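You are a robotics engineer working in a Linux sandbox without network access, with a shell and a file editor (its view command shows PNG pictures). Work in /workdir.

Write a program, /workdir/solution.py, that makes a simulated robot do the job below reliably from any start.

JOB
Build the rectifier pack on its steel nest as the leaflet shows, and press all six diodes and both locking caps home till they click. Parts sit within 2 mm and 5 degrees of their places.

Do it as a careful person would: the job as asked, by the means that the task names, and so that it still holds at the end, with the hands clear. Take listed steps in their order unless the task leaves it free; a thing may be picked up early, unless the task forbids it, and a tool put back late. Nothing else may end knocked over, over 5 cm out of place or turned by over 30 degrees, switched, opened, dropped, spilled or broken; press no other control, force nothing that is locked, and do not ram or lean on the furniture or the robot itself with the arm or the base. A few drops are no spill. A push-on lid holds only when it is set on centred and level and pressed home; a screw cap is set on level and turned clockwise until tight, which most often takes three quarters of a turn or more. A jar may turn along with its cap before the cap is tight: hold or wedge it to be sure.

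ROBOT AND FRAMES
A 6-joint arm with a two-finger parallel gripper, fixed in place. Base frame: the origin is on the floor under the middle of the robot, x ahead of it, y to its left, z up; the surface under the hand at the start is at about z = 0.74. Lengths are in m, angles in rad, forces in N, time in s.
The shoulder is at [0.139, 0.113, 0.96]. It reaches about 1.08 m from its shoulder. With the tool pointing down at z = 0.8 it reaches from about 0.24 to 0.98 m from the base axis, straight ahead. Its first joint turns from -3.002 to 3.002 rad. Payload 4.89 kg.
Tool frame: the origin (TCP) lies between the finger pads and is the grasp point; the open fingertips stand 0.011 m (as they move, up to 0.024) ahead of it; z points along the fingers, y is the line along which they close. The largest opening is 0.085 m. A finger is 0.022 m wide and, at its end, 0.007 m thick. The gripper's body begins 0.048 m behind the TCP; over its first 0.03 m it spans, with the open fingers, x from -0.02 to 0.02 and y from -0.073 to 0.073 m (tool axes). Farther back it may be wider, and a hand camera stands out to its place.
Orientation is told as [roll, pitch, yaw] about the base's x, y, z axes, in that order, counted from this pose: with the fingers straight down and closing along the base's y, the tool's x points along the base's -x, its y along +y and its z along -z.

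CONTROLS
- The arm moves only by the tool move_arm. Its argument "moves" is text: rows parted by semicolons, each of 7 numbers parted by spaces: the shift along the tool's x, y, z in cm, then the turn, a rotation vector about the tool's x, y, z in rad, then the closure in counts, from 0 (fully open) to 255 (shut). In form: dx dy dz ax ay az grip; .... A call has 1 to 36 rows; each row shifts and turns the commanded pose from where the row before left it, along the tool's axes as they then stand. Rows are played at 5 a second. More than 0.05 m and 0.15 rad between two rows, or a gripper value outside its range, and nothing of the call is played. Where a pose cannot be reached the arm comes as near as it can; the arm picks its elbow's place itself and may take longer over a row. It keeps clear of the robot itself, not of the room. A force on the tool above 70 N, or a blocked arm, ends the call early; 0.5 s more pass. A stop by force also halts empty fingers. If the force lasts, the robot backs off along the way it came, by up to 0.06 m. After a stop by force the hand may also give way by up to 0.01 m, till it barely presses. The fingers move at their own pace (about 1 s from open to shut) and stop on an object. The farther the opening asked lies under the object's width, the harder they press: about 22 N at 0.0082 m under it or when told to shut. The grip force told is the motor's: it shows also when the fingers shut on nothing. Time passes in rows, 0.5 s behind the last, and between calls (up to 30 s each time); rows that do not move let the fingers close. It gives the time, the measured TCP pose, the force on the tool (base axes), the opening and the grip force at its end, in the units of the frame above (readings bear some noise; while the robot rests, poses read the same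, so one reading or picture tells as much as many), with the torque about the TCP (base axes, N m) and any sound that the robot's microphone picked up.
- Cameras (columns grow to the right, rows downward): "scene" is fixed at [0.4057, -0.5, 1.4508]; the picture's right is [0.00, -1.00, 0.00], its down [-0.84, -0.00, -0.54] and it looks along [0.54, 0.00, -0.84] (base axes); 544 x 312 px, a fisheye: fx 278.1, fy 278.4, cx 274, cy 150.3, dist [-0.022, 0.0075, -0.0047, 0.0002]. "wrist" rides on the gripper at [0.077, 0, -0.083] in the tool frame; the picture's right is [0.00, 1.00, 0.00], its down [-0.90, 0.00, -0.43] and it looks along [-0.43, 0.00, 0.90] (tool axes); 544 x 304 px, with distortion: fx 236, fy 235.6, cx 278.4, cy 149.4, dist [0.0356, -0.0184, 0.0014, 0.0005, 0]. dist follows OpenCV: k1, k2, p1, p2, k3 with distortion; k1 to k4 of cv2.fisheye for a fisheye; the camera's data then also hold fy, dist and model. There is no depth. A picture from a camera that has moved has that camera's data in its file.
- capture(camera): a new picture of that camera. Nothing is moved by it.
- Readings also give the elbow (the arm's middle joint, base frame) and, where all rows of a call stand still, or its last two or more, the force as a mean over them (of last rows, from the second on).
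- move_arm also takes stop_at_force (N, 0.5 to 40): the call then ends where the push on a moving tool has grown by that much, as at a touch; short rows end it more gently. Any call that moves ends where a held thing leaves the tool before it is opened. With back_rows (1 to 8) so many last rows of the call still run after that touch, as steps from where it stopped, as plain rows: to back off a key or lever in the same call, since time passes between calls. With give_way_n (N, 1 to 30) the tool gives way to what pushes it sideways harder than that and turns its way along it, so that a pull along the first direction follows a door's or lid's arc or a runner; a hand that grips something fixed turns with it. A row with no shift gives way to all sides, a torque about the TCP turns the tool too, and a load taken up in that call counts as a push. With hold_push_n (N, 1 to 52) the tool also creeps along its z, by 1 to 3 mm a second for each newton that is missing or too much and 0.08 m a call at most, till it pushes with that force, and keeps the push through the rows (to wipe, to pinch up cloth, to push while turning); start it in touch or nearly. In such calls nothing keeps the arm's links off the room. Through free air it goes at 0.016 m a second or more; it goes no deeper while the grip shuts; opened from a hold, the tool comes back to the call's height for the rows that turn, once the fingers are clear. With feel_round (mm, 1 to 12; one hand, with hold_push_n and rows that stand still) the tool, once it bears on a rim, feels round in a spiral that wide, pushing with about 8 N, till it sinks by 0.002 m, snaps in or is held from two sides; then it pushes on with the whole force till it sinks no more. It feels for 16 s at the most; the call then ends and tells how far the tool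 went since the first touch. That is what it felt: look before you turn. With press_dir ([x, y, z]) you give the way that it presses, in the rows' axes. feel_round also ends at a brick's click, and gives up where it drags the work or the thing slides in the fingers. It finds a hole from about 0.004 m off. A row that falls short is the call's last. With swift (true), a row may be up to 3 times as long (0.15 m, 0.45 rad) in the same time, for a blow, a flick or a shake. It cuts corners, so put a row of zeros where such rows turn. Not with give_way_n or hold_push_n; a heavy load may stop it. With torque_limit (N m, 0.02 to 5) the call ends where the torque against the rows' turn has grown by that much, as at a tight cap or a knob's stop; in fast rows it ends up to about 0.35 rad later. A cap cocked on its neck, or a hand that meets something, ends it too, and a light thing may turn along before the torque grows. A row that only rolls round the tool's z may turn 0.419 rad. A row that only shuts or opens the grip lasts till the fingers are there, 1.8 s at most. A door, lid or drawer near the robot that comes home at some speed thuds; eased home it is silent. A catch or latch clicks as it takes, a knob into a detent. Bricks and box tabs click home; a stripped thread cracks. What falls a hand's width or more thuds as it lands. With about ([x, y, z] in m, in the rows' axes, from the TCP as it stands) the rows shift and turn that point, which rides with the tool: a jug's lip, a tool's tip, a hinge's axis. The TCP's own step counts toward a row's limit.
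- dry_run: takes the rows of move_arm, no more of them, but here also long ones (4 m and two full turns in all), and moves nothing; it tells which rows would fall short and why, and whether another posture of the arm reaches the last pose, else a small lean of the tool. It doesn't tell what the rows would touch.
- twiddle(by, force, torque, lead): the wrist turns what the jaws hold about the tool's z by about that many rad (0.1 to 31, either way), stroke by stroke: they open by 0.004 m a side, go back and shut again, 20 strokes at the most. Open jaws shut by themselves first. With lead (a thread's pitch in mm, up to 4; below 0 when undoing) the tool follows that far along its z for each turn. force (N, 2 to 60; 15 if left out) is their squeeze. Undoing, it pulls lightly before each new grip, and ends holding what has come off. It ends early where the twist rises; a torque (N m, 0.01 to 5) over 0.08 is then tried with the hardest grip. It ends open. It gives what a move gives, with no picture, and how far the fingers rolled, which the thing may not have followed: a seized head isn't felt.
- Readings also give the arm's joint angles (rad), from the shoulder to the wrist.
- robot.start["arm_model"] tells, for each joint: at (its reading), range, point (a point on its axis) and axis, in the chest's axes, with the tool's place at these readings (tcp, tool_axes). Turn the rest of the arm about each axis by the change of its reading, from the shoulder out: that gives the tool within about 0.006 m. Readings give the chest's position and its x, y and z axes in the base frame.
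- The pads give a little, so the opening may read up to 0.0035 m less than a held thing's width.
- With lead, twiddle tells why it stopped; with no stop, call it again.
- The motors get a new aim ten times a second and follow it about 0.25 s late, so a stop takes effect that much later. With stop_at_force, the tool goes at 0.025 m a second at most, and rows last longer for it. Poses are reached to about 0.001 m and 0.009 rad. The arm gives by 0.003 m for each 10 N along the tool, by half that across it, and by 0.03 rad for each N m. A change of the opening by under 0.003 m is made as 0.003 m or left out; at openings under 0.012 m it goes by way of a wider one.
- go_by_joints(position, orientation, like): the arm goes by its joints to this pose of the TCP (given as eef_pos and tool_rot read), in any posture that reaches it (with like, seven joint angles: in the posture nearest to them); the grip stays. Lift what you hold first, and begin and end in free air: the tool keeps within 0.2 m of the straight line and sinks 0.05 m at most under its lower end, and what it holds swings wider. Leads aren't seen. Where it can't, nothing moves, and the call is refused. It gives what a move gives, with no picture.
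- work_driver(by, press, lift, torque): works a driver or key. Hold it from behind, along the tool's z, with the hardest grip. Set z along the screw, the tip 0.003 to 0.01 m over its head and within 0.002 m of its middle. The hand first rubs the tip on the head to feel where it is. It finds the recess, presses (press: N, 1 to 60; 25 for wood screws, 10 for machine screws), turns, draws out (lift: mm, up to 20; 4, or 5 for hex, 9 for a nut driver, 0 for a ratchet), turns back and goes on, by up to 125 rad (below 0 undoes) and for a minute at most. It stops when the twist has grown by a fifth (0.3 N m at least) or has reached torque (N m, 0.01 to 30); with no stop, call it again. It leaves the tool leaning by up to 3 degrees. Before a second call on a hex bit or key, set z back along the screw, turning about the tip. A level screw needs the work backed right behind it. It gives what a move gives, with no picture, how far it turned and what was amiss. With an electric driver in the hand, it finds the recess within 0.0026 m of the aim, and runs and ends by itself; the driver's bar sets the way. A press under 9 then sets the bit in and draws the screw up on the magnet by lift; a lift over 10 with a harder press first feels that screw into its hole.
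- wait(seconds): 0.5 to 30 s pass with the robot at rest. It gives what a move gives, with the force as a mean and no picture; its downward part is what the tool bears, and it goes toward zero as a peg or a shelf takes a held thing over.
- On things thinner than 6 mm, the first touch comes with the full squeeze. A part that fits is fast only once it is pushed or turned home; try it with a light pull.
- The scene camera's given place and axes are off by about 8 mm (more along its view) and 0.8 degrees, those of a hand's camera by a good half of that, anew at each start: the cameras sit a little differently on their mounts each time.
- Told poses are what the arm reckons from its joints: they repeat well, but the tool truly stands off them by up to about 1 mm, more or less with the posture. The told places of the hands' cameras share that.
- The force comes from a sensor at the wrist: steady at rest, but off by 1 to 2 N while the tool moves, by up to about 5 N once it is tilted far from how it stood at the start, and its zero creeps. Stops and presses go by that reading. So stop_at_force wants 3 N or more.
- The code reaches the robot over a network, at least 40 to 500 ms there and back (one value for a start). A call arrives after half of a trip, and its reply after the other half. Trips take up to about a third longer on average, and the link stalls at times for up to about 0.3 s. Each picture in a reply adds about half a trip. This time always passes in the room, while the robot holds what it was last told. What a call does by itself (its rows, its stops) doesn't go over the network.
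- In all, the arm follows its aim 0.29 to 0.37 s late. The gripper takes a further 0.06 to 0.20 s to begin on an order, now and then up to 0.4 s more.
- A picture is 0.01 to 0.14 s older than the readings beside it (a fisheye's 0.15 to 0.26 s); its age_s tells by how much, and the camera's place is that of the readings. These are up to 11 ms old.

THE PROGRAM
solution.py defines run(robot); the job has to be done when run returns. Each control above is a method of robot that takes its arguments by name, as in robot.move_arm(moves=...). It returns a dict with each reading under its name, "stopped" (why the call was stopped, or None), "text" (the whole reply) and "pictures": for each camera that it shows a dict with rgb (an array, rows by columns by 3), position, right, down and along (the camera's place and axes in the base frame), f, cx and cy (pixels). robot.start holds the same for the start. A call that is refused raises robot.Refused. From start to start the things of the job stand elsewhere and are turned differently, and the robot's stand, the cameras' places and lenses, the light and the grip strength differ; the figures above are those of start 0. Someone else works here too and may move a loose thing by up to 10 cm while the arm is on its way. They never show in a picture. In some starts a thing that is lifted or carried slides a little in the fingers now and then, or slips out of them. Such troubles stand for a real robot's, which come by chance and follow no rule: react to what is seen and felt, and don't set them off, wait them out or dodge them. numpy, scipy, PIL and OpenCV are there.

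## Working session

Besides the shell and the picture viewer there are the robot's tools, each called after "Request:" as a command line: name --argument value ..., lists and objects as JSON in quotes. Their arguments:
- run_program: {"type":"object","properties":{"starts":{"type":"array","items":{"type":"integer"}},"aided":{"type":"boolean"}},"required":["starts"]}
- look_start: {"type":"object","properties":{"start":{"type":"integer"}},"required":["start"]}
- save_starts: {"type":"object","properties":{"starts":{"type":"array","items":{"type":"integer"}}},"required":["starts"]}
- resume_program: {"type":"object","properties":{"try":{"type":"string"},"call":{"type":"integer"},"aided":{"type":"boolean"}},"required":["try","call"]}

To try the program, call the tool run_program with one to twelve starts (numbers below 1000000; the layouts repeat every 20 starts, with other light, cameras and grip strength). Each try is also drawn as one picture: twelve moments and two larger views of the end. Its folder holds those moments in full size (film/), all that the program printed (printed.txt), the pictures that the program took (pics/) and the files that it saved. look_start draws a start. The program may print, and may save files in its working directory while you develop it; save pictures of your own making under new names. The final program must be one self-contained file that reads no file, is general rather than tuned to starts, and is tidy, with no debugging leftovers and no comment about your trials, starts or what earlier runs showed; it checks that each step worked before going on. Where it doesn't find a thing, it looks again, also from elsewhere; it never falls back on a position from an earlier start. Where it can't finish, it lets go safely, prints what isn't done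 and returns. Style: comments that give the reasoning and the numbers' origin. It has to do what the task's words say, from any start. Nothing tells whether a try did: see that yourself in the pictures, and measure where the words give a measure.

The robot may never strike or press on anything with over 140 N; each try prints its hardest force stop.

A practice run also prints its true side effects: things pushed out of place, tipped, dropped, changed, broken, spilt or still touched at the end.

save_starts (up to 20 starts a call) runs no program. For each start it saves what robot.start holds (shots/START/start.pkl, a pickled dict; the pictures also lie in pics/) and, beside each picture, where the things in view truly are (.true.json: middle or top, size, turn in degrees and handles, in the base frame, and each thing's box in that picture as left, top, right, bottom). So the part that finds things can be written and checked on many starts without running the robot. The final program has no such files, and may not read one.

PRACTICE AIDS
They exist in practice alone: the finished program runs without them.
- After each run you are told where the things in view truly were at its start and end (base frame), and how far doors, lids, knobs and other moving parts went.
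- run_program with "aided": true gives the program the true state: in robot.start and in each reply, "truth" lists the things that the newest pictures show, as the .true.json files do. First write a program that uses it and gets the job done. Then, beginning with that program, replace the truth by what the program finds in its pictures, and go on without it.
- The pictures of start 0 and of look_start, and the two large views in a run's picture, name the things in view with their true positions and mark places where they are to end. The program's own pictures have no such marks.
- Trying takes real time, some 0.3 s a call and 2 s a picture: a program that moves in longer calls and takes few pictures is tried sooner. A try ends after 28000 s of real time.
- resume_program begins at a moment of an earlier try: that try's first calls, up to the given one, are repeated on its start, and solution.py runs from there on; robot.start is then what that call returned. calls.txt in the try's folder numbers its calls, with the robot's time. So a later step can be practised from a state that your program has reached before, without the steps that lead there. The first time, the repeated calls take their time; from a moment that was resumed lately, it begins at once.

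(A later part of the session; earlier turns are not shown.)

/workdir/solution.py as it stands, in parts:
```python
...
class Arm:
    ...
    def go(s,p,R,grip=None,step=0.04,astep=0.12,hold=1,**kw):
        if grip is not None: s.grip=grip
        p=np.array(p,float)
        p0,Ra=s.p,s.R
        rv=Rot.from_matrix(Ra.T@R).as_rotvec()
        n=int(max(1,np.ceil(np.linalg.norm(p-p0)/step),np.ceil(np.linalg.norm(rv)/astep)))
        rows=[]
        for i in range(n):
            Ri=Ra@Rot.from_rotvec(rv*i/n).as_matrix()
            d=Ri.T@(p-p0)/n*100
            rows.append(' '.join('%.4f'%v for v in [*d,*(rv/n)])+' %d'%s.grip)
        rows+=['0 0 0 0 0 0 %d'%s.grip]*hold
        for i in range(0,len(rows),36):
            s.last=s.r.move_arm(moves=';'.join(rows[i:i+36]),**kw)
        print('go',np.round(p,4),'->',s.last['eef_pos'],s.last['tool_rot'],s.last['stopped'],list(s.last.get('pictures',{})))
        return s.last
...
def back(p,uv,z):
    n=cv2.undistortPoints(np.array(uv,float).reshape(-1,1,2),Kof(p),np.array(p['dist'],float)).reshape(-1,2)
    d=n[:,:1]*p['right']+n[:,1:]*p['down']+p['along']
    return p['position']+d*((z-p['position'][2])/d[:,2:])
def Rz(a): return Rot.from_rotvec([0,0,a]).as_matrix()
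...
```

```bash
cd /workdir; mkdir -p src dev; cat > src/10_base.py <<'E'
"""Builds the rectifier pack on its steel nest, guided by the wrist camera.

The leaflet's order: large heat sink on the nest's pins, three black diodes in its
pockets, lead frame and small heat sink on its posts, three red diodes in the small
sink's pockets, two locking caps on the posts.

Poses are 4x4 matrices, lengths in m. Each part is a small wire model whose edges are
fitted to pictures. All pins, posts and diodes have a lead-in of 1.3 mm or more, which
takes up the arm's own 0.7 mm.
"""
import cv2
import numpy as np
from scipy import ndimage
from scipy.spatial.transform import Rotation

MM = 1e-3
DEG = np.pi / 180
UP = np.array([0.0, 0.0, 1.0])
BENCH_Z = 0.74  # as told; the nest's measured height replaces it


class Trouble(Exception):
    """A step went wrong in a way that a new look and a new attempt may mend."""


def rot(vector):
    return Rotation.from_rotvec(vector).as_matrix()


def rotvec(matrix):
    return Rotation.from_matrix(matrix).as_rotvec()


def pose(position=(0, 0, 0), axes=np.eye(3)):
    T = np.eye(4)
    T[:3, :3], T[:3, 3] = axes, position
    return T


def flat(position, yaw=0.0):
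    return pose(position, rot(UP * yaw))


def inv(T):
    return pose(-T[:3, :3].T @ T[:3, 3], T[:3, :3].T)


def apply(T, points):
    return np.asarray(points) @ T[:3, :3].T + T[:3, 3]


def shifted(T, shift):
    return pose(T[:3, 3] + shift, T[:3, :3])


def raised(T, height):
    return shifted(T, UP * height)


def nudged(T, step):
    """T shifted by step[:3] and turned about its own origin by step[3:], in the outer axes."""
    return pose(T[:3, 3] + step[:3], rot(step[3:]) @ T[:3, :3])


def offset(T, origin):
    """The step that nudges origin to T."""
    return np.r_[T[:3, 3] - origin[:3, 3], rotvec(T[:3, :3] @ origin[:3, :3].T)]


def polar(radius, angle, z=0.0):
    return np.stack(np.broadcast_arrays(radius * np.cos(angle), radius * np.sin(angle), z), -1)


def heading(vector):
    return np.arctan2(vector[1], vector[0])


def wrap(angle):
    return (angle + np.pi) % (2 * np.pi) - np.pi


def unit(vectors):
    return vectors / (np.linalg.norm(vectors, axis=-1, keepdims=True) + 1e-12)


def apart(a, b):
    """Distance in plan view."""
    return float(np.hypot(a[0] - b[0], a[1] - b[1]))


def spaced(first, last, count):
    return first + (last - first) * (np.arange(count) + 0.5) / count


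def lattice(*axes):
    return np.stack(np.meshgrid(*axes, indexing="ij"), -1).reshape(-1, len(axes)).astype(float)


def disc(radius):
    return cv2.getStructuringElement(cv2.MORPH_ELLIPSE, (2 * int(radius) + 1,) * 2)
E
cat > src/20_shapes.py <<'E'


# ---------------------------------------------------------------- the parts' shapes

class Shape:
    """Edges to look for in pictures, and the solids that hide them or stand in the way.

    Sizes are given in mm and kept in m. An edge point carries its direction and the
    normals of the two faces that meet there: it shows if either faces the camera.
    """

    def __init__(self, name):
        self.name = name
        self.edges = np.zeros((0, 12))
        self.flanks = np.zeros((0, 5))  # point on the axis, radius, slope: outlines of round things
        self.boxes = np.zeros((0, 7))  # middle, yaw, half sizes
        self.drums = np.zeros((0, 5))  # x, y, foot, top, radius
        self.ring = None  # inner radius, outer radius, half angle, thickness

    def edge(self, points, along, face_a, face_b):
        self.edges = np.vstack([self.edges, np.hstack(np.broadcast_arrays(points * MM, along, face_a, face_b))])

    def line(self, a, b, face_a, face_b, count):
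        a, b = np.array(a, float), np.array(b, float)
        self.edge(a + (b - a) * spaced(0, 1, count)[:, None], unit(b - a), face_a, face_b)

    def arc(self, centre, radius, z, half, count, face_a=(0, 1), face_b=(0, 1)):
        """Faces are given as (outward, upward)."""
        a = spaced(-half, half, count)
        self.edge(centre + polar(radius, a, z), polar(1, a + np.pi / 2),
                  polar(face_a[0], a, face_a[1]), polar(face_b[0], a, face_b[1]))

    def plate(self, inner, outer, half, thick):
        """A ring sector about the origin, its middle on the x axis."""
        self.ring = (inner * MM, outer * MM, half, thick * MM)
        for radius, out, count in ((inner, -1, 50), (outer, 1, 90)):
            self.arc(0, radius, thick, half, count, (0, 1), (out, 0))
            self.arc(0, radius, 0, half, count // 2, (out, 0), (out, 0))
        for side in (-1, 1):
            a, face = side * half, polar(1, side * (half + np.pi / 2))
            self.line(polar(inner, a, thick), polar(outer, a, thick), UP, face, 14)
            self.line(polar(inner, a), polar(outer, a), face, face, 7)

    def fin(self, angle, inner, outer, width, foot, top, outlined=False):
        half = np.array([outer - inner, width, top - foot]) / 2 * MM
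        self.boxes = np.vstack([self.boxes, [*polar((inner + outer) / 2, angle, (foot + top) / 2) * MM, angle, *half]])
        if outlined:
            across = polar(width / 2, angle + np.pi / 2)
            root, end = polar(inner, angle, top), polar(outer, angle, top)
            self.line(root + across, end + across, UP, UP, 3)
            self.line(root - across, end - across, UP, UP, 3)
            self.line(end - across, end + across, UP, UP, 2)

    def turned(self, centre, profile, rims, count=16, along=5):
        """A round thing from its (radius, z) profile; rims lists the corners that show as circles."""
        profile = np.array(profile, float)
        step = np.diff(profile, axis=0)
        faces = unit(np.c_[step[:, 1], -step[:, 0]])
        for i in rims:
            self.arc(centre, *profile[i], np.pi, count, faces[max(i - 1, 0)], faces[min(i, len(faces) - 1)])
        for (radius, z), (grow, rise) in zip(profile, step):
            if rise > 2:
                for t in spaced(0, 1, along):
                    flank = [*(centre + UP * (z + t * rise)) * MM, (radius + t * grow) * MM, grow / rise]
                    self.flanks = np.vstack([self.flanks, flank])
                drum = np.array([*centre[:2], z, z + rise, min(radius, radius + grow)]) * MM
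                self.drums = np.vstack([self.drums, drum])

    def seen_from(self, eye):
        """Points and directions of the edges that show from eye (in the shape's frame)."""
        sight = unit(eye - self.edges[:, :3])
        facing = np.maximum((sight * self.edges[:, 6:9]).sum(1), (sight * self.edges[:, 9:]).sum(1)) > 0.15
        points, along = [self.edges[facing, :3]], [self.edges[facing, 3:6]]
        sight = eye - self.flanks[:, :3]
        reach = np.hypot(sight[:, 0], sight[:, 1]) + 1e-9
        cosine = (self.flanks[:, 3] + self.flanks[:, 4] * sight[:, 2]) / reach
        ok = (abs(cosine) < 0.9) & (reach > 0.25 * abs(sight[:, 2]))
        for side in (-1, 1):
            a = np.arctan2(sight[ok, 1], sight[ok, 0]) + side * np.arccos(cosine[ok])
            points.append(self.flanks[ok, :3] + polar(self.flanks[ok, 3], a))
            along.append(polar(self.flanks[ok, 4], a, 1.0))
        points, along = np.vstack(points), np.vstack(along)
        shown = ~self.hides(points, eye)
        return points[shown], along[shown]

    def on_ring(self, points, grow=0.0):
        inner, outer, half, _ = self.ring
        radius = np.hypot(points[..., 0], points[..., 1])
        beyond = (abs(np.arctan2(points[..., 1], points[..., 0])) - half) * radius
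        return (radius > inner - grow) & (radius < outer + grow) & (beyond < grow)

    def hides(self, points, eye, grow=-0.2 * MM):
        """Which of the points the shape's solids, grown by so much, hide from eye."""
        ray = unit(eye - points) + 1e-12
        start = points + ray * 0.6 * MM
        hidden = np.zeros(len(points), bool)
        for box in self.boxes:
            axes = rot(UP * box[3])
            origin, way = (start - box[:3]) @ axes, ray @ axes
            a, b = (-box[4:] - grow - origin) / way, (box[4:] + grow - origin) / way
            hidden |= np.maximum(np.minimum(a, b).max(1), 0) < np.maximum(a, b).min(1)
        for x, y, foot, top, radius in self.drums:
            a, b = (foot - start[:, 2]) / ray[:, 2], (top - start[:, 2]) / ray[:, 2]
            enter, leave = np.maximum(np.minimum(a, b), 0), np.maximum(a, b)
            origin, way = start[:, :2] - [x, y], ray[:, :2]
            nearest = np.clip(-(origin * way).sum(1) / (way ** 2).sum(1), enter, leave)
            hidden |= (leave > enter) & (np.linalg.norm(origin + way * nearest[:, None], axis=1) < radius + grow)
        if self.ring:
            for z in np.linspace(0, self.ring[3], 3):
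                t = (z - start[:, 2]) / ray[:, 2]
                hidden |= (t > 0) & self.on_ring(start + ray * t[:, None], grow)
        return hidden

    def height(self, points, grow=0.0):
        """Top of the upright shape over points of its plan view; -inf beside it."""
        top = np.full(points.shape[:-1], -np.inf)
        if self.ring:
            top[self.on_ring(points, grow)] = self.ring[3]
        for box in self.boxes:
            local = abs((points - box[:3]) @ rot(UP * box[3]))
            inside = (local[..., 0] < box[4] + grow) & (local[..., 1] < box[5] + grow)
            top[inside] = np.maximum(top[inside], box[2] + box[6])
        for x, y, _, high, radius in self.drums:
            inside = np.hypot(points[..., 0] - x, points[..., 1] - y) < radius + grow
            top[inside] = np.maximum(top[inside], high)
        return top


# All sizes below are measured from close pictures of the parts, to about 0.2 mm.
POSTS = polar(36.0, np.array([-98, 98]) * DEG)
POCKET_ANGLES = np.array([0, -55, 55]) * DEG
LARGE_HOLES = polar(54.0, np.array([-85, 85]) * DEG)
NEST_TOP = 16 * MM


def make_nest():
    """Origin on the bench under the arc's centre; the arc goes over the wider side, +x."""
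    nest = Shape("steel nest")
    x = LARGE_HOLES[0, 0]
    front, back, side = x - 42.9, x + 73.9, 87.4
    corners = np.array([[front, -side, 0], [back, -side, 0], [back, side, 0], [front, side, 0]])
    for a, b in zip(corners, np.roll(corners, -1, 0)):
        along = unit(b - a)
        a, b, face = a + 4 * along, b - 4 * along, np.cross(along, UP)
        nest.line(a + 15.4 * UP, b + 15.4 * UP, UP, face, 40)
        nest.line(a, b, face, face, 16)
    nest.boxes = np.array([[(front + back) / 2, 0, 8, 0, (back - front) / 2, side, 8]]) * MM
    for pin in LARGE_HOLES:
        nest.turned(pin, [(3, 16), (3, 24), (1.5, 28), (0, 28)], [2], along=3)
    for corner in corners:  # bolt heads
        x, y = corner[:2] - 10 * np.sign(corner[:2])
        nest.drums = np.vstack([nest.drums, np.array([x, y, 16, 21.5, 6.5]) * MM])
    return nest


def make_large():
    sink = Shape("large heat sink")
    sink.plate(27, 65, 112 * DEG, 6)
    for hole, post in zip(LARGE_HOLES, POSTS):
        sink.arc(hole, 3.2, 6, np.pi, 16)
        sink.turned(post, [(2.9, 6), (2.9, 25.5), (1.5, 28), (0, 28)], [2], 8, 6)
    for angle in POCKET_ANGLES:
        sink.arc(polar(52, angle), 6.5, 6, np.pi, 24)
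    for angle in (*np.linspace(12, 43, 7), 67, 76, 94, 99.3, 104.6, 110):
        for side in (-1, 1):
            sink.fin(side * angle * DEG, 56, 65, 1.7, 6, 14)
    return sink


def make_frame():
    frame = Shape("lead frame")
    frame.plate(27, 43, 111 * DEG, 8)
    for hole in POSTS:
        frame.arc(hole, 3.3, 8, np.pi, 16)
    for angle in POCKET_ANGLES + 12 * DEG:  # copper tabs
        frame.fin(angle, 43.5, 49.3, 4, 6, 7.2, outlined=True)
    return frame


def make_small():
    sink = Shape("small heat sink")
    sink.plate(19, 43, 111 * DEG, 6)
    for hole in POSTS:
        sink.arc(hole, 3.3, 6, np.pi, 16)
    for angle in POCKET_ANGLES:
        sink.arc(polar(29, angle), 6.5, 6, np.pi, 24)
    for angle in (21, 25.3, 29.7, 34, 73.3, 76.6, 80):
        for side in (-1, 1):
            sink.fin(side * angle * DEG, 26, 42, 1.5, 6, 14)
    return sink


def make_diode(colour):
    """Origin under the copper base; then the coloured body, then the lead."""
    diode = Shape(colour + " diode")
    diode.turned(np.zeros(3), [(0, 0), (5.1, 0), (6.3, 1.2), (6.3, 7), (5.45, 7), (5.45, 13), (0.6, 13), (0.6, 19)],
                 [2, 3, 5], 32)
    diode.flanks = diode.flanks[diode.flanks[:, 3] > MM]  # the lead is thinner than the blur
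    return diode


def make_cap():
    cap = Shape("locking cap")
    cap.turned(np.zeros(3), [(7, 0), (7, 10.5), (5.5, 12), (0, 12)], [0, 1], 32, 6)
    return cap


NEST, LARGE, FRAME, SMALL = make_nest(), make_large(), make_frame(), make_small()
BLACK, RED, CAP = make_diode("black"), make_diode("red"), make_cap()
E
cat > src/30_arm.py <<'E'


# ---------------------------------------------------------------- the arm

FINGERS_DOWN = np.diag([-1.0, 1.0, -1.0])
OPENING = 85 * MM
CAMERA_MOUNT = np.array([0.077, 0.0, -0.083])  # as told, in the tool frame
PAD_HALF, PAD_THICK = 11 * MM, 7 * MM


def tip_ahead(gap):
    """How far the fingertips stand ahead of the TCP: they swing on 57 mm links."""
    return np.sqrt((57.15 * MM) ** 2 - (gap / 2 - 5.5 * MM) ** 2) - 32.85 * MM


def hand_axes(yaw, pitch=0.0):
    """Tool axes; at pitch 0 the fingers point down and the camera looks toward yaw.

    A positive pitch leans the wrist toward yaw and lifts the camera away from the bench.
    """
    return rot(UP * yaw) @ rot([0, pitch, 0]) @ FINGERS_DOWN


def tips_at(point, axes, gap):
    """The tool pose that has the point midway between the fingertips."""
    return pose(point - axes[:, 2] * tip_ahead(gap), axes)


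def lean_and_yaw(axes):
    """Splits tool axes into a turn about the vertical and, after it, a lean."""
    across = np.cross(-UP, axes[:, 2])
    lean = unit(across) * np.arctan2(np.linalg.norm(across), -axes[2, 2])
    return lean, heading(-(rot(-lean) @ axes)[:, 0])


class Arm:
    """Turns poses into move_arm rows.

    Rows add to the commanded pose, which the arm follows only to 0.7 mm and which is
    never told. So it is reckoned here (aim) and drawn gently toward the readings.
    """

    def __init__(self, robot):
        self.robot = robot
        self.reading = robot.start
        self.sounds = ""
        self.closure = 0
        self.biases = []
        self.note_bias(robot.start["pictures"]["wrist"])
        self.aim = self.pose
        model = robot.start["arm_model"]
        point, axis = np.array(model["point"]), np.array(model["axis"])
        self.base = point[0] + robot.start["chest position"]
        self.wrist_side = (point[5] - point[0]) @ axis[1]
        self.forearm_side = (point[4] - point[0]) @ axis[1]
        self.upper_arm = np.linalg.norm(np.cross(point[3] - point[1], axis[1]))
        self.forearm = np.linalg.norm(np.cross(point[4] - point[3], axis[1]))
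        self.wrist_link = np.linalg.norm(np.cross(point[6] - point[5], axis[6]))
        self.tool_length = (np.array(model["tcp"]) - point[5]) @ axis[6]
        self.roll_range = model["range"][6][1]

    def note_bias(self, picture):
        """The TCP's readings and the camera's told places differ by a fixed shift; the latter count."""
        told = apply(pose(self.reading["eef_pos"], self.axes), CAMERA_MOUNT)
        self.biases.append(picture["position"] - told)

    @property
    def axes(self):
        return Rotation.from_euler("xyz", self.reading["tool_rot"]).as_matrix() @ FINGERS_DOWN

    @property
    def pose(self):
        return pose(self.reading["eef_pos"] + np.median(self.biases[-9:], 0), self.axes)

    @property
    def gap(self):
        return self.reading["finger_gap"]

    @property
    def tips(self):
        return apply(self.pose, UP * tip_ahead(self.gap))

    @property
    def force(self):
        return np.array(self.reading["wrist_force"])

    def swing(self, T):
        """The first joint's angle for a tool pose."""
        wrist = T[:3, 3] - self.tool_length * T[:3, 2] - self.base
        return heading(wrist) - np.arcsin(min(1.0, self.wrist_side / np.hypot(*wrist[:2])))

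    def links(self, T):
        """Elbow, forearm's end and the two wrist joints for a tool pose; None if out of reach."""
        swing = self.swing(T)
        out, side = polar(1, swing), polar(1, swing + np.pi / 2)
        link = np.cross(T[:3, 2], side)
        wrist = T[:3, 3] - self.tool_length * T[:3, 2]
        bend = wrist - self.wrist_link * unit(link)
        end = bend - side * (self.wrist_side - self.forearm_side)
        x, z = (end - self.base) @ out, end[2] - self.base[2]
        span = np.hypot(x, z)
        roll = np.arctan2(unit(link) @ T[:3, 1], -unit(link) @ T[:3, 0])
        if not 0.22 < span < self.upper_arm + self.forearm - 0.004:
            return None
        if np.linalg.norm(link) < 0.3 or abs(roll) > self.roll_range - 0.01:
            return None
        rise = np.arctan2(z, x) + np.arccos(
            (self.upper_arm ** 2 + span ** 2 - self.forearm ** 2) / (2 * self.upper_arm * span))
        elbow = self.base + side * self.forearm_side + self.upper_arm * (out * np.cos(rise) + UP * np.sin(rise))
        return elbow, end, bend, wrist

    def between(self, start, goal, step, turn):
        """Poses along a straight way; the yaw goes the way round that the last joint allows."""
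        (lean0, yaw0), (lean1, yaw1) = lean_and_yaw(start[:3, :3]), lean_and_yaw(goal[:3, :3])
        swing0, swing1 = self.swing(start), self.swing(goal)
        spin = wrap(yaw1 - swing1) - wrap(yaw0 - swing0) + wrap(swing1 - swing0)
        shift = goal[:3, 3] - start[:3, 3]
        count = int(max(np.linalg.norm(shift) / step, np.hypot(spin, np.linalg.norm(lean1 - lean0)) / turn) + 0.999)
        return [pose(start[:3, 3] + t * shift, rot(lean0 + t * (lean1 - lean0)) @ hand_axes(yaw0 + t * spin))
                for t in np.linspace(0, 1, max(count, 1) + 1)[1:]]

    def play(self, poses, **options):
        """Sends the poses as rows; returns why the arm stopped early, or None."""
        for first in range(0, len(poses), 36):
            rows, last = [], self.aim
            for T in poses[first:first + 36]:
                step = inv(last) @ T
                numbers = (*step[:3, 3] * 100, *rotvec(step[:3, :3]))
                rows.append(" ".join(f"{n:.5f}" for n in numbers) + f" {self.closure}")
                last = T
            self.reading = self.robot.move_arm(moves=";".join(rows), **options)
            self.aim = last
            self.sounds += str(self.reading["text"]).lower()
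            stopped = self.reading["stopped"]
            if stopped and "row's line" in stopped:  # the command is cut back along the way only
                way = unit(last[:3, 3] - poses[first][:3, 3])
                self.aim = shifted(last, way * (way @ (self.pose[:3, 3] - last[:3, 3])))
            elif stopped:
                self.aim = self.pose
            if stopped:
                return stopped
        return None

    def move(self, *goals, step=0.04, turn=0.14):
        """A move through free air."""
        poses = [self.aim]
        for goal in goals:
            poses += self.between(poses[-1], goal, step, turn)
        stopped = self.play(poses[1:] + poses[-1:])
        if stopped:
            raise Trouble(stopped)
        error = offset(self.pose, self.aim)
        if np.linalg.norm(error[:3]) > 5 * MM:
            self.aim = self.pose
            raise Trouble("the arm fell short of a pose")
        self.aim = nudged(self.aim, error * (1.0 if np.linalg.norm(error[:3]) > 1.5 * MM else 0.3))

    def feel(self, shift, force, step=MM):
        """A slow straight move that ends at a touch; returns whether it touched."""
        count = int(np.linalg.norm(shift) / step) + 1
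        stopped = self.play([shifted(self.aim, shift * (i + 1) / count) for i in range(count)], stop_at_force=force)
        if stopped and "as much as was asked" not in stopped:
            raise Trouble(stopped)
        return bool(stopped)

    def open_to(self, gap):
        closure = int(np.clip(round(255 * (1 - gap / OPENING)), 0, 255))
        if closure != self.closure:
            self.closure = closure
            self.play([self.aim] * 2)
E
cat > src/40_vision.py <<'E'


# ---------------------------------------------------------------- pictures

# Log ratios green/red and green/blue of the bench's mat under white light.
MAT_TINT = np.array([0.235, 0.145])
CAMERA_AXES = np.array([[0, -0.9026, -0.4305], [1, 0, 0], [0, -0.4305, 0.9026]])  # as told


def tint_of(rgb):
    log = np.log(rgb + 4)
    return log[..., 1:2] - log[..., ::2]


class Camera:
    """The wrist camera: its colour balance and how it truly sits on its mount."""

    def __init__(self, arm):
        self.arm = arm
        self.correction = np.eye(4)
        self.gains = np.ones(3, np.float32)

    def balance(self, picture):
        """The mat's own colour is known, so its tint in a picture gives the colour cast."""
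        tint = tint_of(picture.soft)[picture.mat & picture.open]
        if len(tint) > 2000:
            red, blue = np.exp(np.median(tint, 0) - MAT_TINT)
            self.gains = self.gains * np.array([red, 1, blue], np.float32)

    def take(self):
        data = self.arm.robot.capture(camera="wrist")["pictures"]["wrist"]
        self.arm.note_bias(data)
        return Picture(self, data, self.arm.gap)


class Picture:
    def __init__(self, camera, data, gap):
        self.camera, self.data, self.gap = camera, data, gap
        axes = Rotation.from_matrix(np.c_[data["right"], data["down"], data["along"]]).as_matrix()
        self.told = pose(data["position"], axes)
        self.tool = self.told @ inv(pose(CAMERA_MOUNT, CAMERA_AXES))
        rgb = data["rgb"].astype(np.float32) * camera.gains
        self.sharp = cv2.GaussianBlur(rgb, (0, 0), 0.6)
        self.soft = cv2.GaussianBlur(rgb, (0, 0), 1.0)
        tint = tint_of(self.soft)
        # Greenness is 0.19 on the mat in any light, 0.1 or less on floor, walls and parts.
        self.green = tint.mean(2) - 0.5 * np.maximum(abs(tint[..., 0] - tint[..., 1] - 0.09) - 0.2, 0)
        self.mat = self.green > 0.125
        self.open = self.beside_fingers()

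    @property
    def eye(self):
        return self.told @ self.camera.correction

    def project(self, points):
        local = apply(inv(self.eye), points)
        x, y = np.moveaxis(np.clip(local[..., :2] / np.maximum(local[..., 2:], 1e-3), -1.5, 1.5), -1, 0)
        k1, k2, p1, p2, k3 = self.data["dist"]
        r = x * x + y * y
        gain = 1 + r * (k1 + r * (k2 + r * k3))
        u = x * gain + 2 * p1 * x * y + p2 * (r + 2 * x * x)
        v = y * gain + p1 * (r + 2 * y * y) + 2 * p2 * x * y
        return np.stack([u * self.data["f"] + self.data["cx"], v * self.data["fy"] + self.data["cy"]], -1)

    def ground(self, pixel, z):
        """The point at height z that a pixel shows."""
        d = self.data
        matrix = np.array([[d["f"], 0, d["cx"]], [0, d["fy"], d["cy"]], [0, 0, 1.0]])
        x, y = cv2.undistortPoints(np.array([[pixel]], float), matrix, np.array(d["dist"], float))[0, 0]
        ray = self.eye[:3, :3] @ [x, y, 1]
        return self.eye[:3, 3] + ray * (z - self.eye[2, 3]) / min(ray[2], -1e-3)

    def beside_fingers(self):
        """Pixels that the gripper leaves free: pad, finger and linkage as three blocks a side."""
        free = np.ones(self.mat.shape, np.uint8)
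        half, tip = self.gap / 2 / MM, tip_ahead(self.gap) / MM
        blocks = (lattice([-11, 11], [half, half + 7], [tip, tip - 45]),
                  lattice([-8, 8], [half, half + 15], [tip - 15, tip - 60]),
                  np.vstack([lattice([-16, 16], [half - 2, half + 36], [tip - 44]),
                             lattice([-20, 20], [0, 75], [-60])]))
        for block in blocks:
            for side in (-1, 1):
                pixels = self.project(apply(self.tool, block * [MM, side * MM, MM]))
                cv2.fillConvexPoly(free, cv2.convexHull(np.round(pixels).astype(np.int32)), 0)
        calibrated = not np.allclose(self.camera.correction, np.eye(4))
        return cv2.erode(free, disc(2 if calibrated else 18), borderValue=0 if calibrated else 1).astype(bool)

    def sample(self, image, pixels):
        pixels = pixels.astype(np.float32)
        return cv2.remap(image.astype(np.float32), pixels[..., 0], pixels[..., 1], cv2.INTER_LINEAR)

    def shows(self, pixels):
        return self.sample(self.open, pixels if pixels.ndim == 3 else pixels[None]).reshape(pixels.shape[:-1]) > 0.99

    def edge_points(self, shape, T, others=()):
        """The shape's visible edge points with their pixels and the normals there."""
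        eye = self.eye[:3, 3]
        points, along = shape.seen_from(apply(inv(T), eye))
        points, along = apply(T, points), along @ T[:3, :3].T
        pixels = self.project(points)
        keep = self.shows(pixels)
        for other, place in others:
            keep &= ~other.hides(apply(inv(place), points), apply(inv(place), eye), 0.7 * MM)
        points, along, pixels = points[keep], along[keep], pixels[keep]
        tangent = unit(self.project(points + along * 0.1 * MM) - pixels)
        return points, pixels, np.c_[-tangent[:, 1], tangent[:, 0]]

    def contrast(self, pixels, normals, reach):
        """Colour gradient along each normal, every quarter pixel out to reach."""
        steps = np.arange(-reach - 0.5, reach + 0.51, 0.25)
        profile = 0
        for aside in (-0.8, 0, 0.8):
            line = (pixels + aside * normals[:, ::-1] * [-1, 1])[:, None] + steps[:, None] * normals[:, None]
            line = line.astype(np.float32)
            profile = profile + cv2.remap(self.sharp, line[..., 0], line[..., 1], cv2.INTER_CUBIC) / 3
        return steps[2:-2], np.linalg.norm(profile[:, 4:] - profile[:, :-4], axis=2)

    def pull(self, points, normals):
        """How far each edge moves across itself, in pixels, per m that its point moves."""
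        local = apply(inv(self.eye), points)
        across = np.c_[normals, -(normals * local[:, :2]).sum(1) / local[:, 2]]
        return (across * self.data["f"] / local[:, 2:]) @ self.eye[:3, :3].T

    def match(self, shape, T, reach, others=()):
        """Finds the nearest strong edge for each edge point: points, pulls, misses (px), weights."""
        points, pixels, normals = self.edge_points(shape, T, others)
        if len(points) < 5:
            return np.zeros((1, 3)), np.zeros((1, 3)), np.full(1, 9.0), np.zeros(1)
        steps, slope = self.contrast(pixels, normals, reach)
        peak = (slope[:, 1:-1] >= slope[:, 2:]) & (slope[:, 1:-1] > slope[:, :-2])
        score = peak * slope[:, 1:-1] * np.exp(-0.5 * (steps[1:-1] / (0.6 * reach)) ** 2)
        row, best = np.arange(len(points)), score.argmax(1) + 1
        a, b, c = slope[row, best - 1], slope[row, best], slope[row, best + 1]
        found = score.max(1) > 0
        miss = np.where(found, steps[best] + 0.125 * (a - c) / np.minimum(a - 2 * b + c, -1e-6), reach)
        weight = found * np.clip((b - 2) / 14, 0, 1) / (1 + (miss / (0.25 * reach)) ** 2)
        return points, self.pull(points, normals), miss, weight

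    def agreement(self, shape, T, others=()):
        """0 to 1: how much of the shape's edges the picture shows, right where they should be."""
        return float(self.match(shape, T, 2.0, others)[3].mean())


EDGE_NOISE = 0.5  # px; wider than the scatter of one point, since neighbours err alike


def fit(shape, T, pictures, spread, reaches=(4, 2.5, 1.5), others=(), axes=np.eye(3)):
    """Refines a pose on the edges in the pictures.

    spread tells how far T may be off, as three shifts and three turns in the given axes.
    """
    basis = np.kron(np.eye(2), axes) * np.array(spread, float)
    prior, amount = T, np.zeros(6)
    for reach in np.repeat(reaches, 2):
        normal, right = np.eye(6), -amount
        for picture in pictures:
            points, pull, miss, weight = picture.match(shape, T, reach, others)
            J = np.c_[pull, np.cross(points - T[:3, 3], pull)] @ basis / EDGE_NOISE
            normal = normal + J.T @ (J * weight[:, None])
            right = right + J.T @ (weight * miss / EDGE_NOISE)
        amount = amount + np.linalg.solve(normal, right)
        T = nudged(prior, basis @ amount)
    return T


def best_shift(shape, T, picture, shifts, others=()):
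    """Of T moved by each of the shifts (rows of 3 or 6), the one with most edge under its lines."""
    points, pixels, normals = picture.edge_points(shape, T, others)
    if len(points) < 5:
        return T
    shifts = np.pad(shifts, ((0, 0), (0, 6 - shifts.shape[1])))
    pull = picture.pull(points, normals)
    moves = np.c_[pull, np.cross(points - T[:3, 3], pull)] @ shifts.T
    steps, slope = picture.contrast(pixels, normals, np.ceil(min(abs(moves).max() + 1, 40)))
    slope = slope / (slope + 15)  # so that a few glints do not outvote the rest
    index = np.clip(np.round((moves - steps[0]) * 4).astype(int), 0, len(steps) - 1)
    return nudged(T, shifts[np.take_along_axis(slope, index, 1).sum(0).argmax()])


class PlanView:
    """A grid of square cells on a level plane, along the axes of a frame."""

    def __init__(self, frame, xs, ys, cell):
        self.frame, self.cell, self.corner = frame, cell, np.array([xs[0], ys[0]])
        self.x, self.y = np.arange(*xs, cell), np.arange(*ys, cell)
        self.shape = (len(self.x), len(self.y))
        self.points = apply(frame, lattice(self.x, self.y, [0])).reshape(*self.shape, 3)

    def index(self, points):
        cells = np.round((apply(inv(self.frame), points)[..., :2] - self.corner) / self.cell).astype(int)
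        return tuple(np.moveaxis(np.clip(cells, 0, np.array(self.shape) - 1), -1, 0))

    def draw(self, picture, image):
        """The image as it lies on the plane, and which cells it covers."""
        pixels = picture.project(self.points)
        steep = unit(picture.eye[:3, 3] - self.points)[..., 2] > 0.45
        return picture.sample(image, pixels), picture.shows(pixels) & steep


def search_outline(plan, votes, inside, yaws):
    """Slides and turns an outline over a plan of votes (+1 like the thing, -1 like the mat).

    inside(points, grow) tells the outline. Returns the best score (1 is perfect) and pose.
    """
    radius = int(0.125 / plan.cell)
    cells = np.arange(-radius, radius + 1) * plan.cell
    points = lattice(cells, cells, [0]).reshape(len(cells), len(cells), 3)
    best = (-1.0, None)
    for yaw in yaws:
        local = points @ rot(UP * yaw)
        body = inside(local, 0.0)
        margin = inside(local, 12 * MM) & ~inside(local, 4 * MM)
        mask = (body / body.sum() - margin / margin.sum()).astype(np.float32) / 2
        score = cv2.filter2D(votes.astype(np.float32), -1, mask, borderType=cv2.BORDER_CONSTANT)
        cell = np.unravel_index(score.argmax(), score.shape)
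        if score[cell] > best[0]:
            best = (float(score[cell]), pose(plan.points[cell], plan.frame[:3, :3] @ rot(UP * yaw)))
    return best
E
cat > dev/survey.py <<'E'

import pickle
def run(robot):
    arm=Arm(robot); cam=Camera(arm); rec=[]
    def take(tag):
        p=cam.take(); rec.append((tag,p.data,p.gap)); pickle.dump(rec,open('rec.pkl','wb')); return p
    p=Picture(cam,robot.start['pictures']['wrist'],arm.gap); rec.append(('start',p.data,p.gap)); cam.balance(p)
    plan=PlanView(flat([0,0,BENCH_Z+0.008]),(-1.2,1.2),(-1.2,1.2),0.005)
    mat=np.zeros(plan.shape,bool)
    m,seen=plan.draw(p,p.mat); mat|=cv2.morphologyEx(((m>0.5)&seen).astype(np.uint8),cv2.MORPH_OPEN,disc(3))>0
    c=plan.points[mat].mean(0); a=heading(c); r=np.clip(np.hypot(*c[:2])-0.15,0.4,0.6)
    arm.open_to(0.002)
    arm.move(pose([*arm.aim[:2,3],1.12],arm.aim[:3,:3]),pose(polar(r,a,1.12),hand_axes(a)))
    p=take('look'); cam.balance(p)
    for k in range(2):
        m,seen=plan.draw(p,p.mat); d,_=plan.draw(p,(~p.mat)&(p.soft.max(2)<1.0*np.median(p.soft[...,1][p.mat])))
        votes=(d-m)*seen
        box=NEST.boxes[0]
        sc,T=search_outline(plan,votes,lambda q,g:(abs(q[...,0])<box[4]+g)&(abs(q[...,1])<box[5]+g),np.arange(0,180,5)*DEG)
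        if T[:3,0]@T[:3,3]<0: T=T@flat([0,0,0],np.pi)
        print('nest',sc,T[:3,3],heading(T[:3,0]))
        yaw=heading(T[:3,0]); N=flat([*T[:2,3],BENCH_Z],yaw)
        def view(x,y,dist,dyaw,pitch):
            ax=hand_axes(yaw+dyaw*DEG,pitch*DEG); eye=apply(N,[x,y,0.01])-ax@CAMERA_AXES[:,2]*dist
            return pose(eye-ax@CAMERA_MOUNT,ax)
        if k==0: arm.move(view(0.02,0,0.46,0,15)); p=take('over')
    for y in (0.25,-0.12):
        arm.move(view(0,y,0.36,0,25)); take('scan')
    for v in ((0,0,0.2,0,25),(0,0,0.2,-90,15),(0,0,0.19,0,-15),(0,0,0.2,90,15),(-0.01,0,0.155,0,0)):
        arm.move(view(*v)); take('cal')
    print(np.round(np.array(arm.biases)*1000,2), arm.links(arm.pose), arm.reading['elbow'],arm.reading['joint angles'],arm.swing(arm.pose))
E
cat > build.sh <<'E'
#!/bin/bash
cd /workdir; cat src/*.py > core.py; cat core.py "$@" > solution.py; python3 -m py_compile solution.py
E
chmod +x build.sh; ./build.sh dev/survey.py
```

```text
(no output)
```

Request:
run_program --starts '[0,1,15]'

```text
start 0: the program ran to its end; ended at 29 s after 19 calls; force stops 0; side effects: none; picture: runs/007_start0/film.png
truly, at the start (base frame, m): large heat sink middle [0.531, -0.284, 0.754], turned -166.0 degrees; lead frame middle [0.703, -0.299, 0.744], turned -153.0 degrees; small heat sink middle [0.749, -0.397, 0.747], turned -146.0 degrees; black diode middle [0.477, -0.53, 0.746], turned 153.0 degrees; black diode middle [0.44, -0.414, 0.746], turned -168.0 degrees; black diode middle [0.355, -0.628, 0.746], turned 86.0 degrees; red diode middle [0.664, -0.53, 0.746], turned 90.0 degrees; red diode middle [0.348, -0.485, 0.746], turned -35.0 degrees; locking cap middle [0.555, -0.544, 0.746], turned 0.0 degrees; regulator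 carton middle [0.702, -0.128, 0.75], turned -49.0 degrees; bearing carton middle [0.783, -0.21, 0.748], turned -130.0 degrees; brown mailer right inner wall middle [0.81, -0.085, 0.741], turned to 0.0 degrees (shut 90.0, open 0.0); brown mailer right wall top middle [0.836, -0.059, 0.741], turned to 0.0 degrees (shut 90.0, open 0.0)
truly, at the end (base frame, m): large heat sink middle [0.531, -0.284, 0.754], turned -166.0 degrees; lead frame middle [0.703, -0.299, 0.744], turned -153.0 degrees; small heat sink middle [0.749, -0.397, 0.747], turned -146.0 degrees; black diode middle [0.477, -0.53, 0.746], turned 153.0 degrees; black diode middle [0.44, -0.414, 0.746], turned -168.0 degrees; black diode middle [0.355, -0.628, 0.746], turned 86.0 degrees; red diode middle [0.46, -0.605, 0.746], turned -44.0 degrees; locking cap middle [0.555, -0.544, 0.746], turned 0.0 degrees; locking cap middle [0.409, -0.485, 0.746], turned 107.0 degrees; rectifier leaflet middle [0.711, -0.726, 0.873], turned -133.0 degrees; bearing carton middle [0.783, -0.21, 0.748], turned -130.0 degrees; regulator carton middle [0.702, -0.128, 0.75], turned -49.0 degrees; brush carton middle [0.91, -0.217, 0.748], turned -143.0 degrees; brown mailer right inner wall middle [0.81, -0.085, 0.741], turned to 0.0 degrees (shut 90.0, open 0.0)
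truly, parts that move: brown mailer right inner wall turns from 90 (shut) to 0 (open) degrees: 0 at the start, 0 to 0 on the way, 0 at the end; brown mailer right wall top turns from 90 (shut) to 0 (open) degrees: 0 at the start, 0 to 0 on the way, 0 at the end; brown mailer right back ear turns from 90 (shut) to 0 (open) degrees: 0 at the start, 0 to 0 on the way, 0 at the end
nest 0.8803870677947998 [ 0.55  -0.445  0.748] -0.7853981633974486
nest 0.8420317769050598 [ 0.545 -0.44   0.748] -0.7853981633974486
[[ 1.18 -1.51  0.72]
 [ 1.22 -1.11  0.78]
 [ 0.74 -1.44  0.79]
 [ 1.01 -1.42  0.48]
 [ 1.17 -1.36  0.68]
 [ 1.33 -1.41  0.58]
 [ 1.   -1.35  0.79]
 [ 1.13 -1.18  0.88]
 [ 0.87 -1.03  0.8 ]
 [ 0.82 -1.37  0.9 ]] (array([ 0.21037977, -0.1945146 ,  1.30646231]), array([ 0.38424058, -0.43318459,  1.04869207]), array([ 0.48688501, -0.35841254,  1.04869207]), array([ 0.54579362, -0.4392802 ,  1.04875354])) [0.2099, -0.1941, 1.3071] [-0.942, 0.614, 0.0, 1.679, 2.293, 1.574, -0.155] -0.9412259306834913

start 1: the program crashed; ended at 11 s after 6 calls; force stops 0; side effects: none; picture: runs/007_start1/film.png
truly, at the start (base frame, m): large heat sink middle [0.661, 0.18, 0.754], turned -105.0 degrees; lead frame middle [0.694, 0.328, 0.744], turned -164.0 degrees; small heat sink middle [0.82, 0.299, 0.747], turned -132.0 degrees; black diode middle [0.743, 0.228, 0.746], turned -84.0 degrees; black diode middle [0.637, -0.026, 0.746], turned -55.0 degrees; black diode middle [0.765, -0.031, 0.746], turned -136.0 degrees; red diode middle [0.787, -0.132, 0.746], turned -13.0 degrees; red diode middle [0.718, -0.077, 0.746], turned -85.0 degrees; locking cap middle [0.633, -0.071, 0.746], turned -94.0 degrees; locking cap middle [0.713, -0.13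, 0.746], turned 79.0 degrees
truly, at the end (base frame, m): large heat sink middle [0.661, 0.18, 0.754], turned -105.0 degrees; lead frame middle [0.694, 0.328, 0.744], turned -164.0 degrees; small heat sink middle [0.82, 0.299, 0.747], turned -132.0 degrees; black diode middle [0.743, 0.228, 0.746], turned -84.0 degrees; black diode middle [0.637, -0.026, 0.746], turned -55.0 degrees; black diode middle [0.765, -0.031, 0.746], turned -136.0 degrees; red diode middle [0.856, -0.09, 0.746], turned -59.0 degrees; red diode middle [0.787, -0.132, 0.746], turned -13.0 degrees; red diode middle [0.718, -0.077, 0.746], turned -85.0 degrees; locking cap middle [0.633, -0.071, 0.746], turned -94.0 degrees; locking cap middle [0.713, -0.13, 0.746], turned 79.0 degrees; bearing carton middle [0.802, 0.455, 0.748], turned -85.0 degrees; regulator carton middle [0.687, 0.455, 0.75], turned -4.0 degrees; rectifier leaflet middle [1.096, 0.028, 0.873], turned -104.0 degrees
nest 0.8326959609985352 [0.795 0.14  0.748] 0.0
nest 0.7939231991767883 [0.79  0.135 0.748] 0.0
Traceback (most recent call last):
  File "solution.py", line 725, in run
    arm.move(view(0,y,0.36,0,25)); take('scan')
    ~~~~~~~~^^^^^^^^^^^^^^^^^^^^^
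  File "solution.py", line 464, in move
    raise Trouble("the arm fell short of a pose")
<run_path>.Trouble: the arm fell short of a pose

start 15: the program crashed; ended at 11 s after 6 calls; force stops 0; side effects: none; picture: runs/007_start15/film.png
truly, at the start (base frame, m): large heat sink middle [0.386, -0.623, 0.754], turned 5.0 degrees; lead frame middle [0.365, -0.745, 0.744], turned 150.0 degrees; small heat sink middle [0.338, -0.862, 0.747], turned -9.0 degrees; black diode middle [0.269, -0.648, 0.746], turned 33.0 degrees; black diode middle [0.217, -0.593, 0.746], turned 42.0 degrees; red diode middle [0.084, -0.633, 0.746], turned -73.0 degrees; locking cap middle [0.218, -0.638, 0.746], turned 78.0 degrees
truly, at the end (base frame, m): large heat sink middle [0.386, -0.623, 0.754], turned 5.0 degrees; lead frame middle [0.365, -0.745, 0.744], turned 150.0 degrees; small heat sink middle [0.338, -0.862, 0.747], turned -9.0 degrees; black diode middle [0.269, -0.648, 0.746], turned 33.0 degrees; black diode middle [0.217, -0.593, 0.746], turned 42.0 degrees; black diode middle [0.033, -0.83, 0.746], turned -138.0 degrees; red diode middle [0.076, -0.685, 0.746], turned -18.0 degrees; red diode middle [0.203, -0.826, 0.746], turned 158.0 degrees; red diode middle [0.084, -0.633, 0.746], turned -73.0 degrees; locking cap middle [0.218, -0.638, 0.746], turned 78.0 degrees; locking cap middle [0.033, -0.768, 0.746], turned -128.0 degrees; rectifier leaflet middle [0.251, -1.068, 0.873], turned 171.0 degrees; bearing carton middle [0.505, -0.752, 0.748], turned -175.0 degrees
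nest 0.9068084359169006 [ 0.185 -0.75   0.748] -1.570796326794897
nest 0.7748154997825623 [ 0.185 -0.75   0.748] -1.570796326794897
Traceback (most recent call last):
  File "solution.py", line 725, in run
    arm.move(view(0,y,0.36,0,25)); take('scan')
    ~~~~~~~~^^^^^^^^^^^^^^^^^^^^^
  File "solution.py", line 464, in move
    raise Trouble("the arm fell short of a pose")
<run_path>.Trouble: the arm fell short of a pose
```

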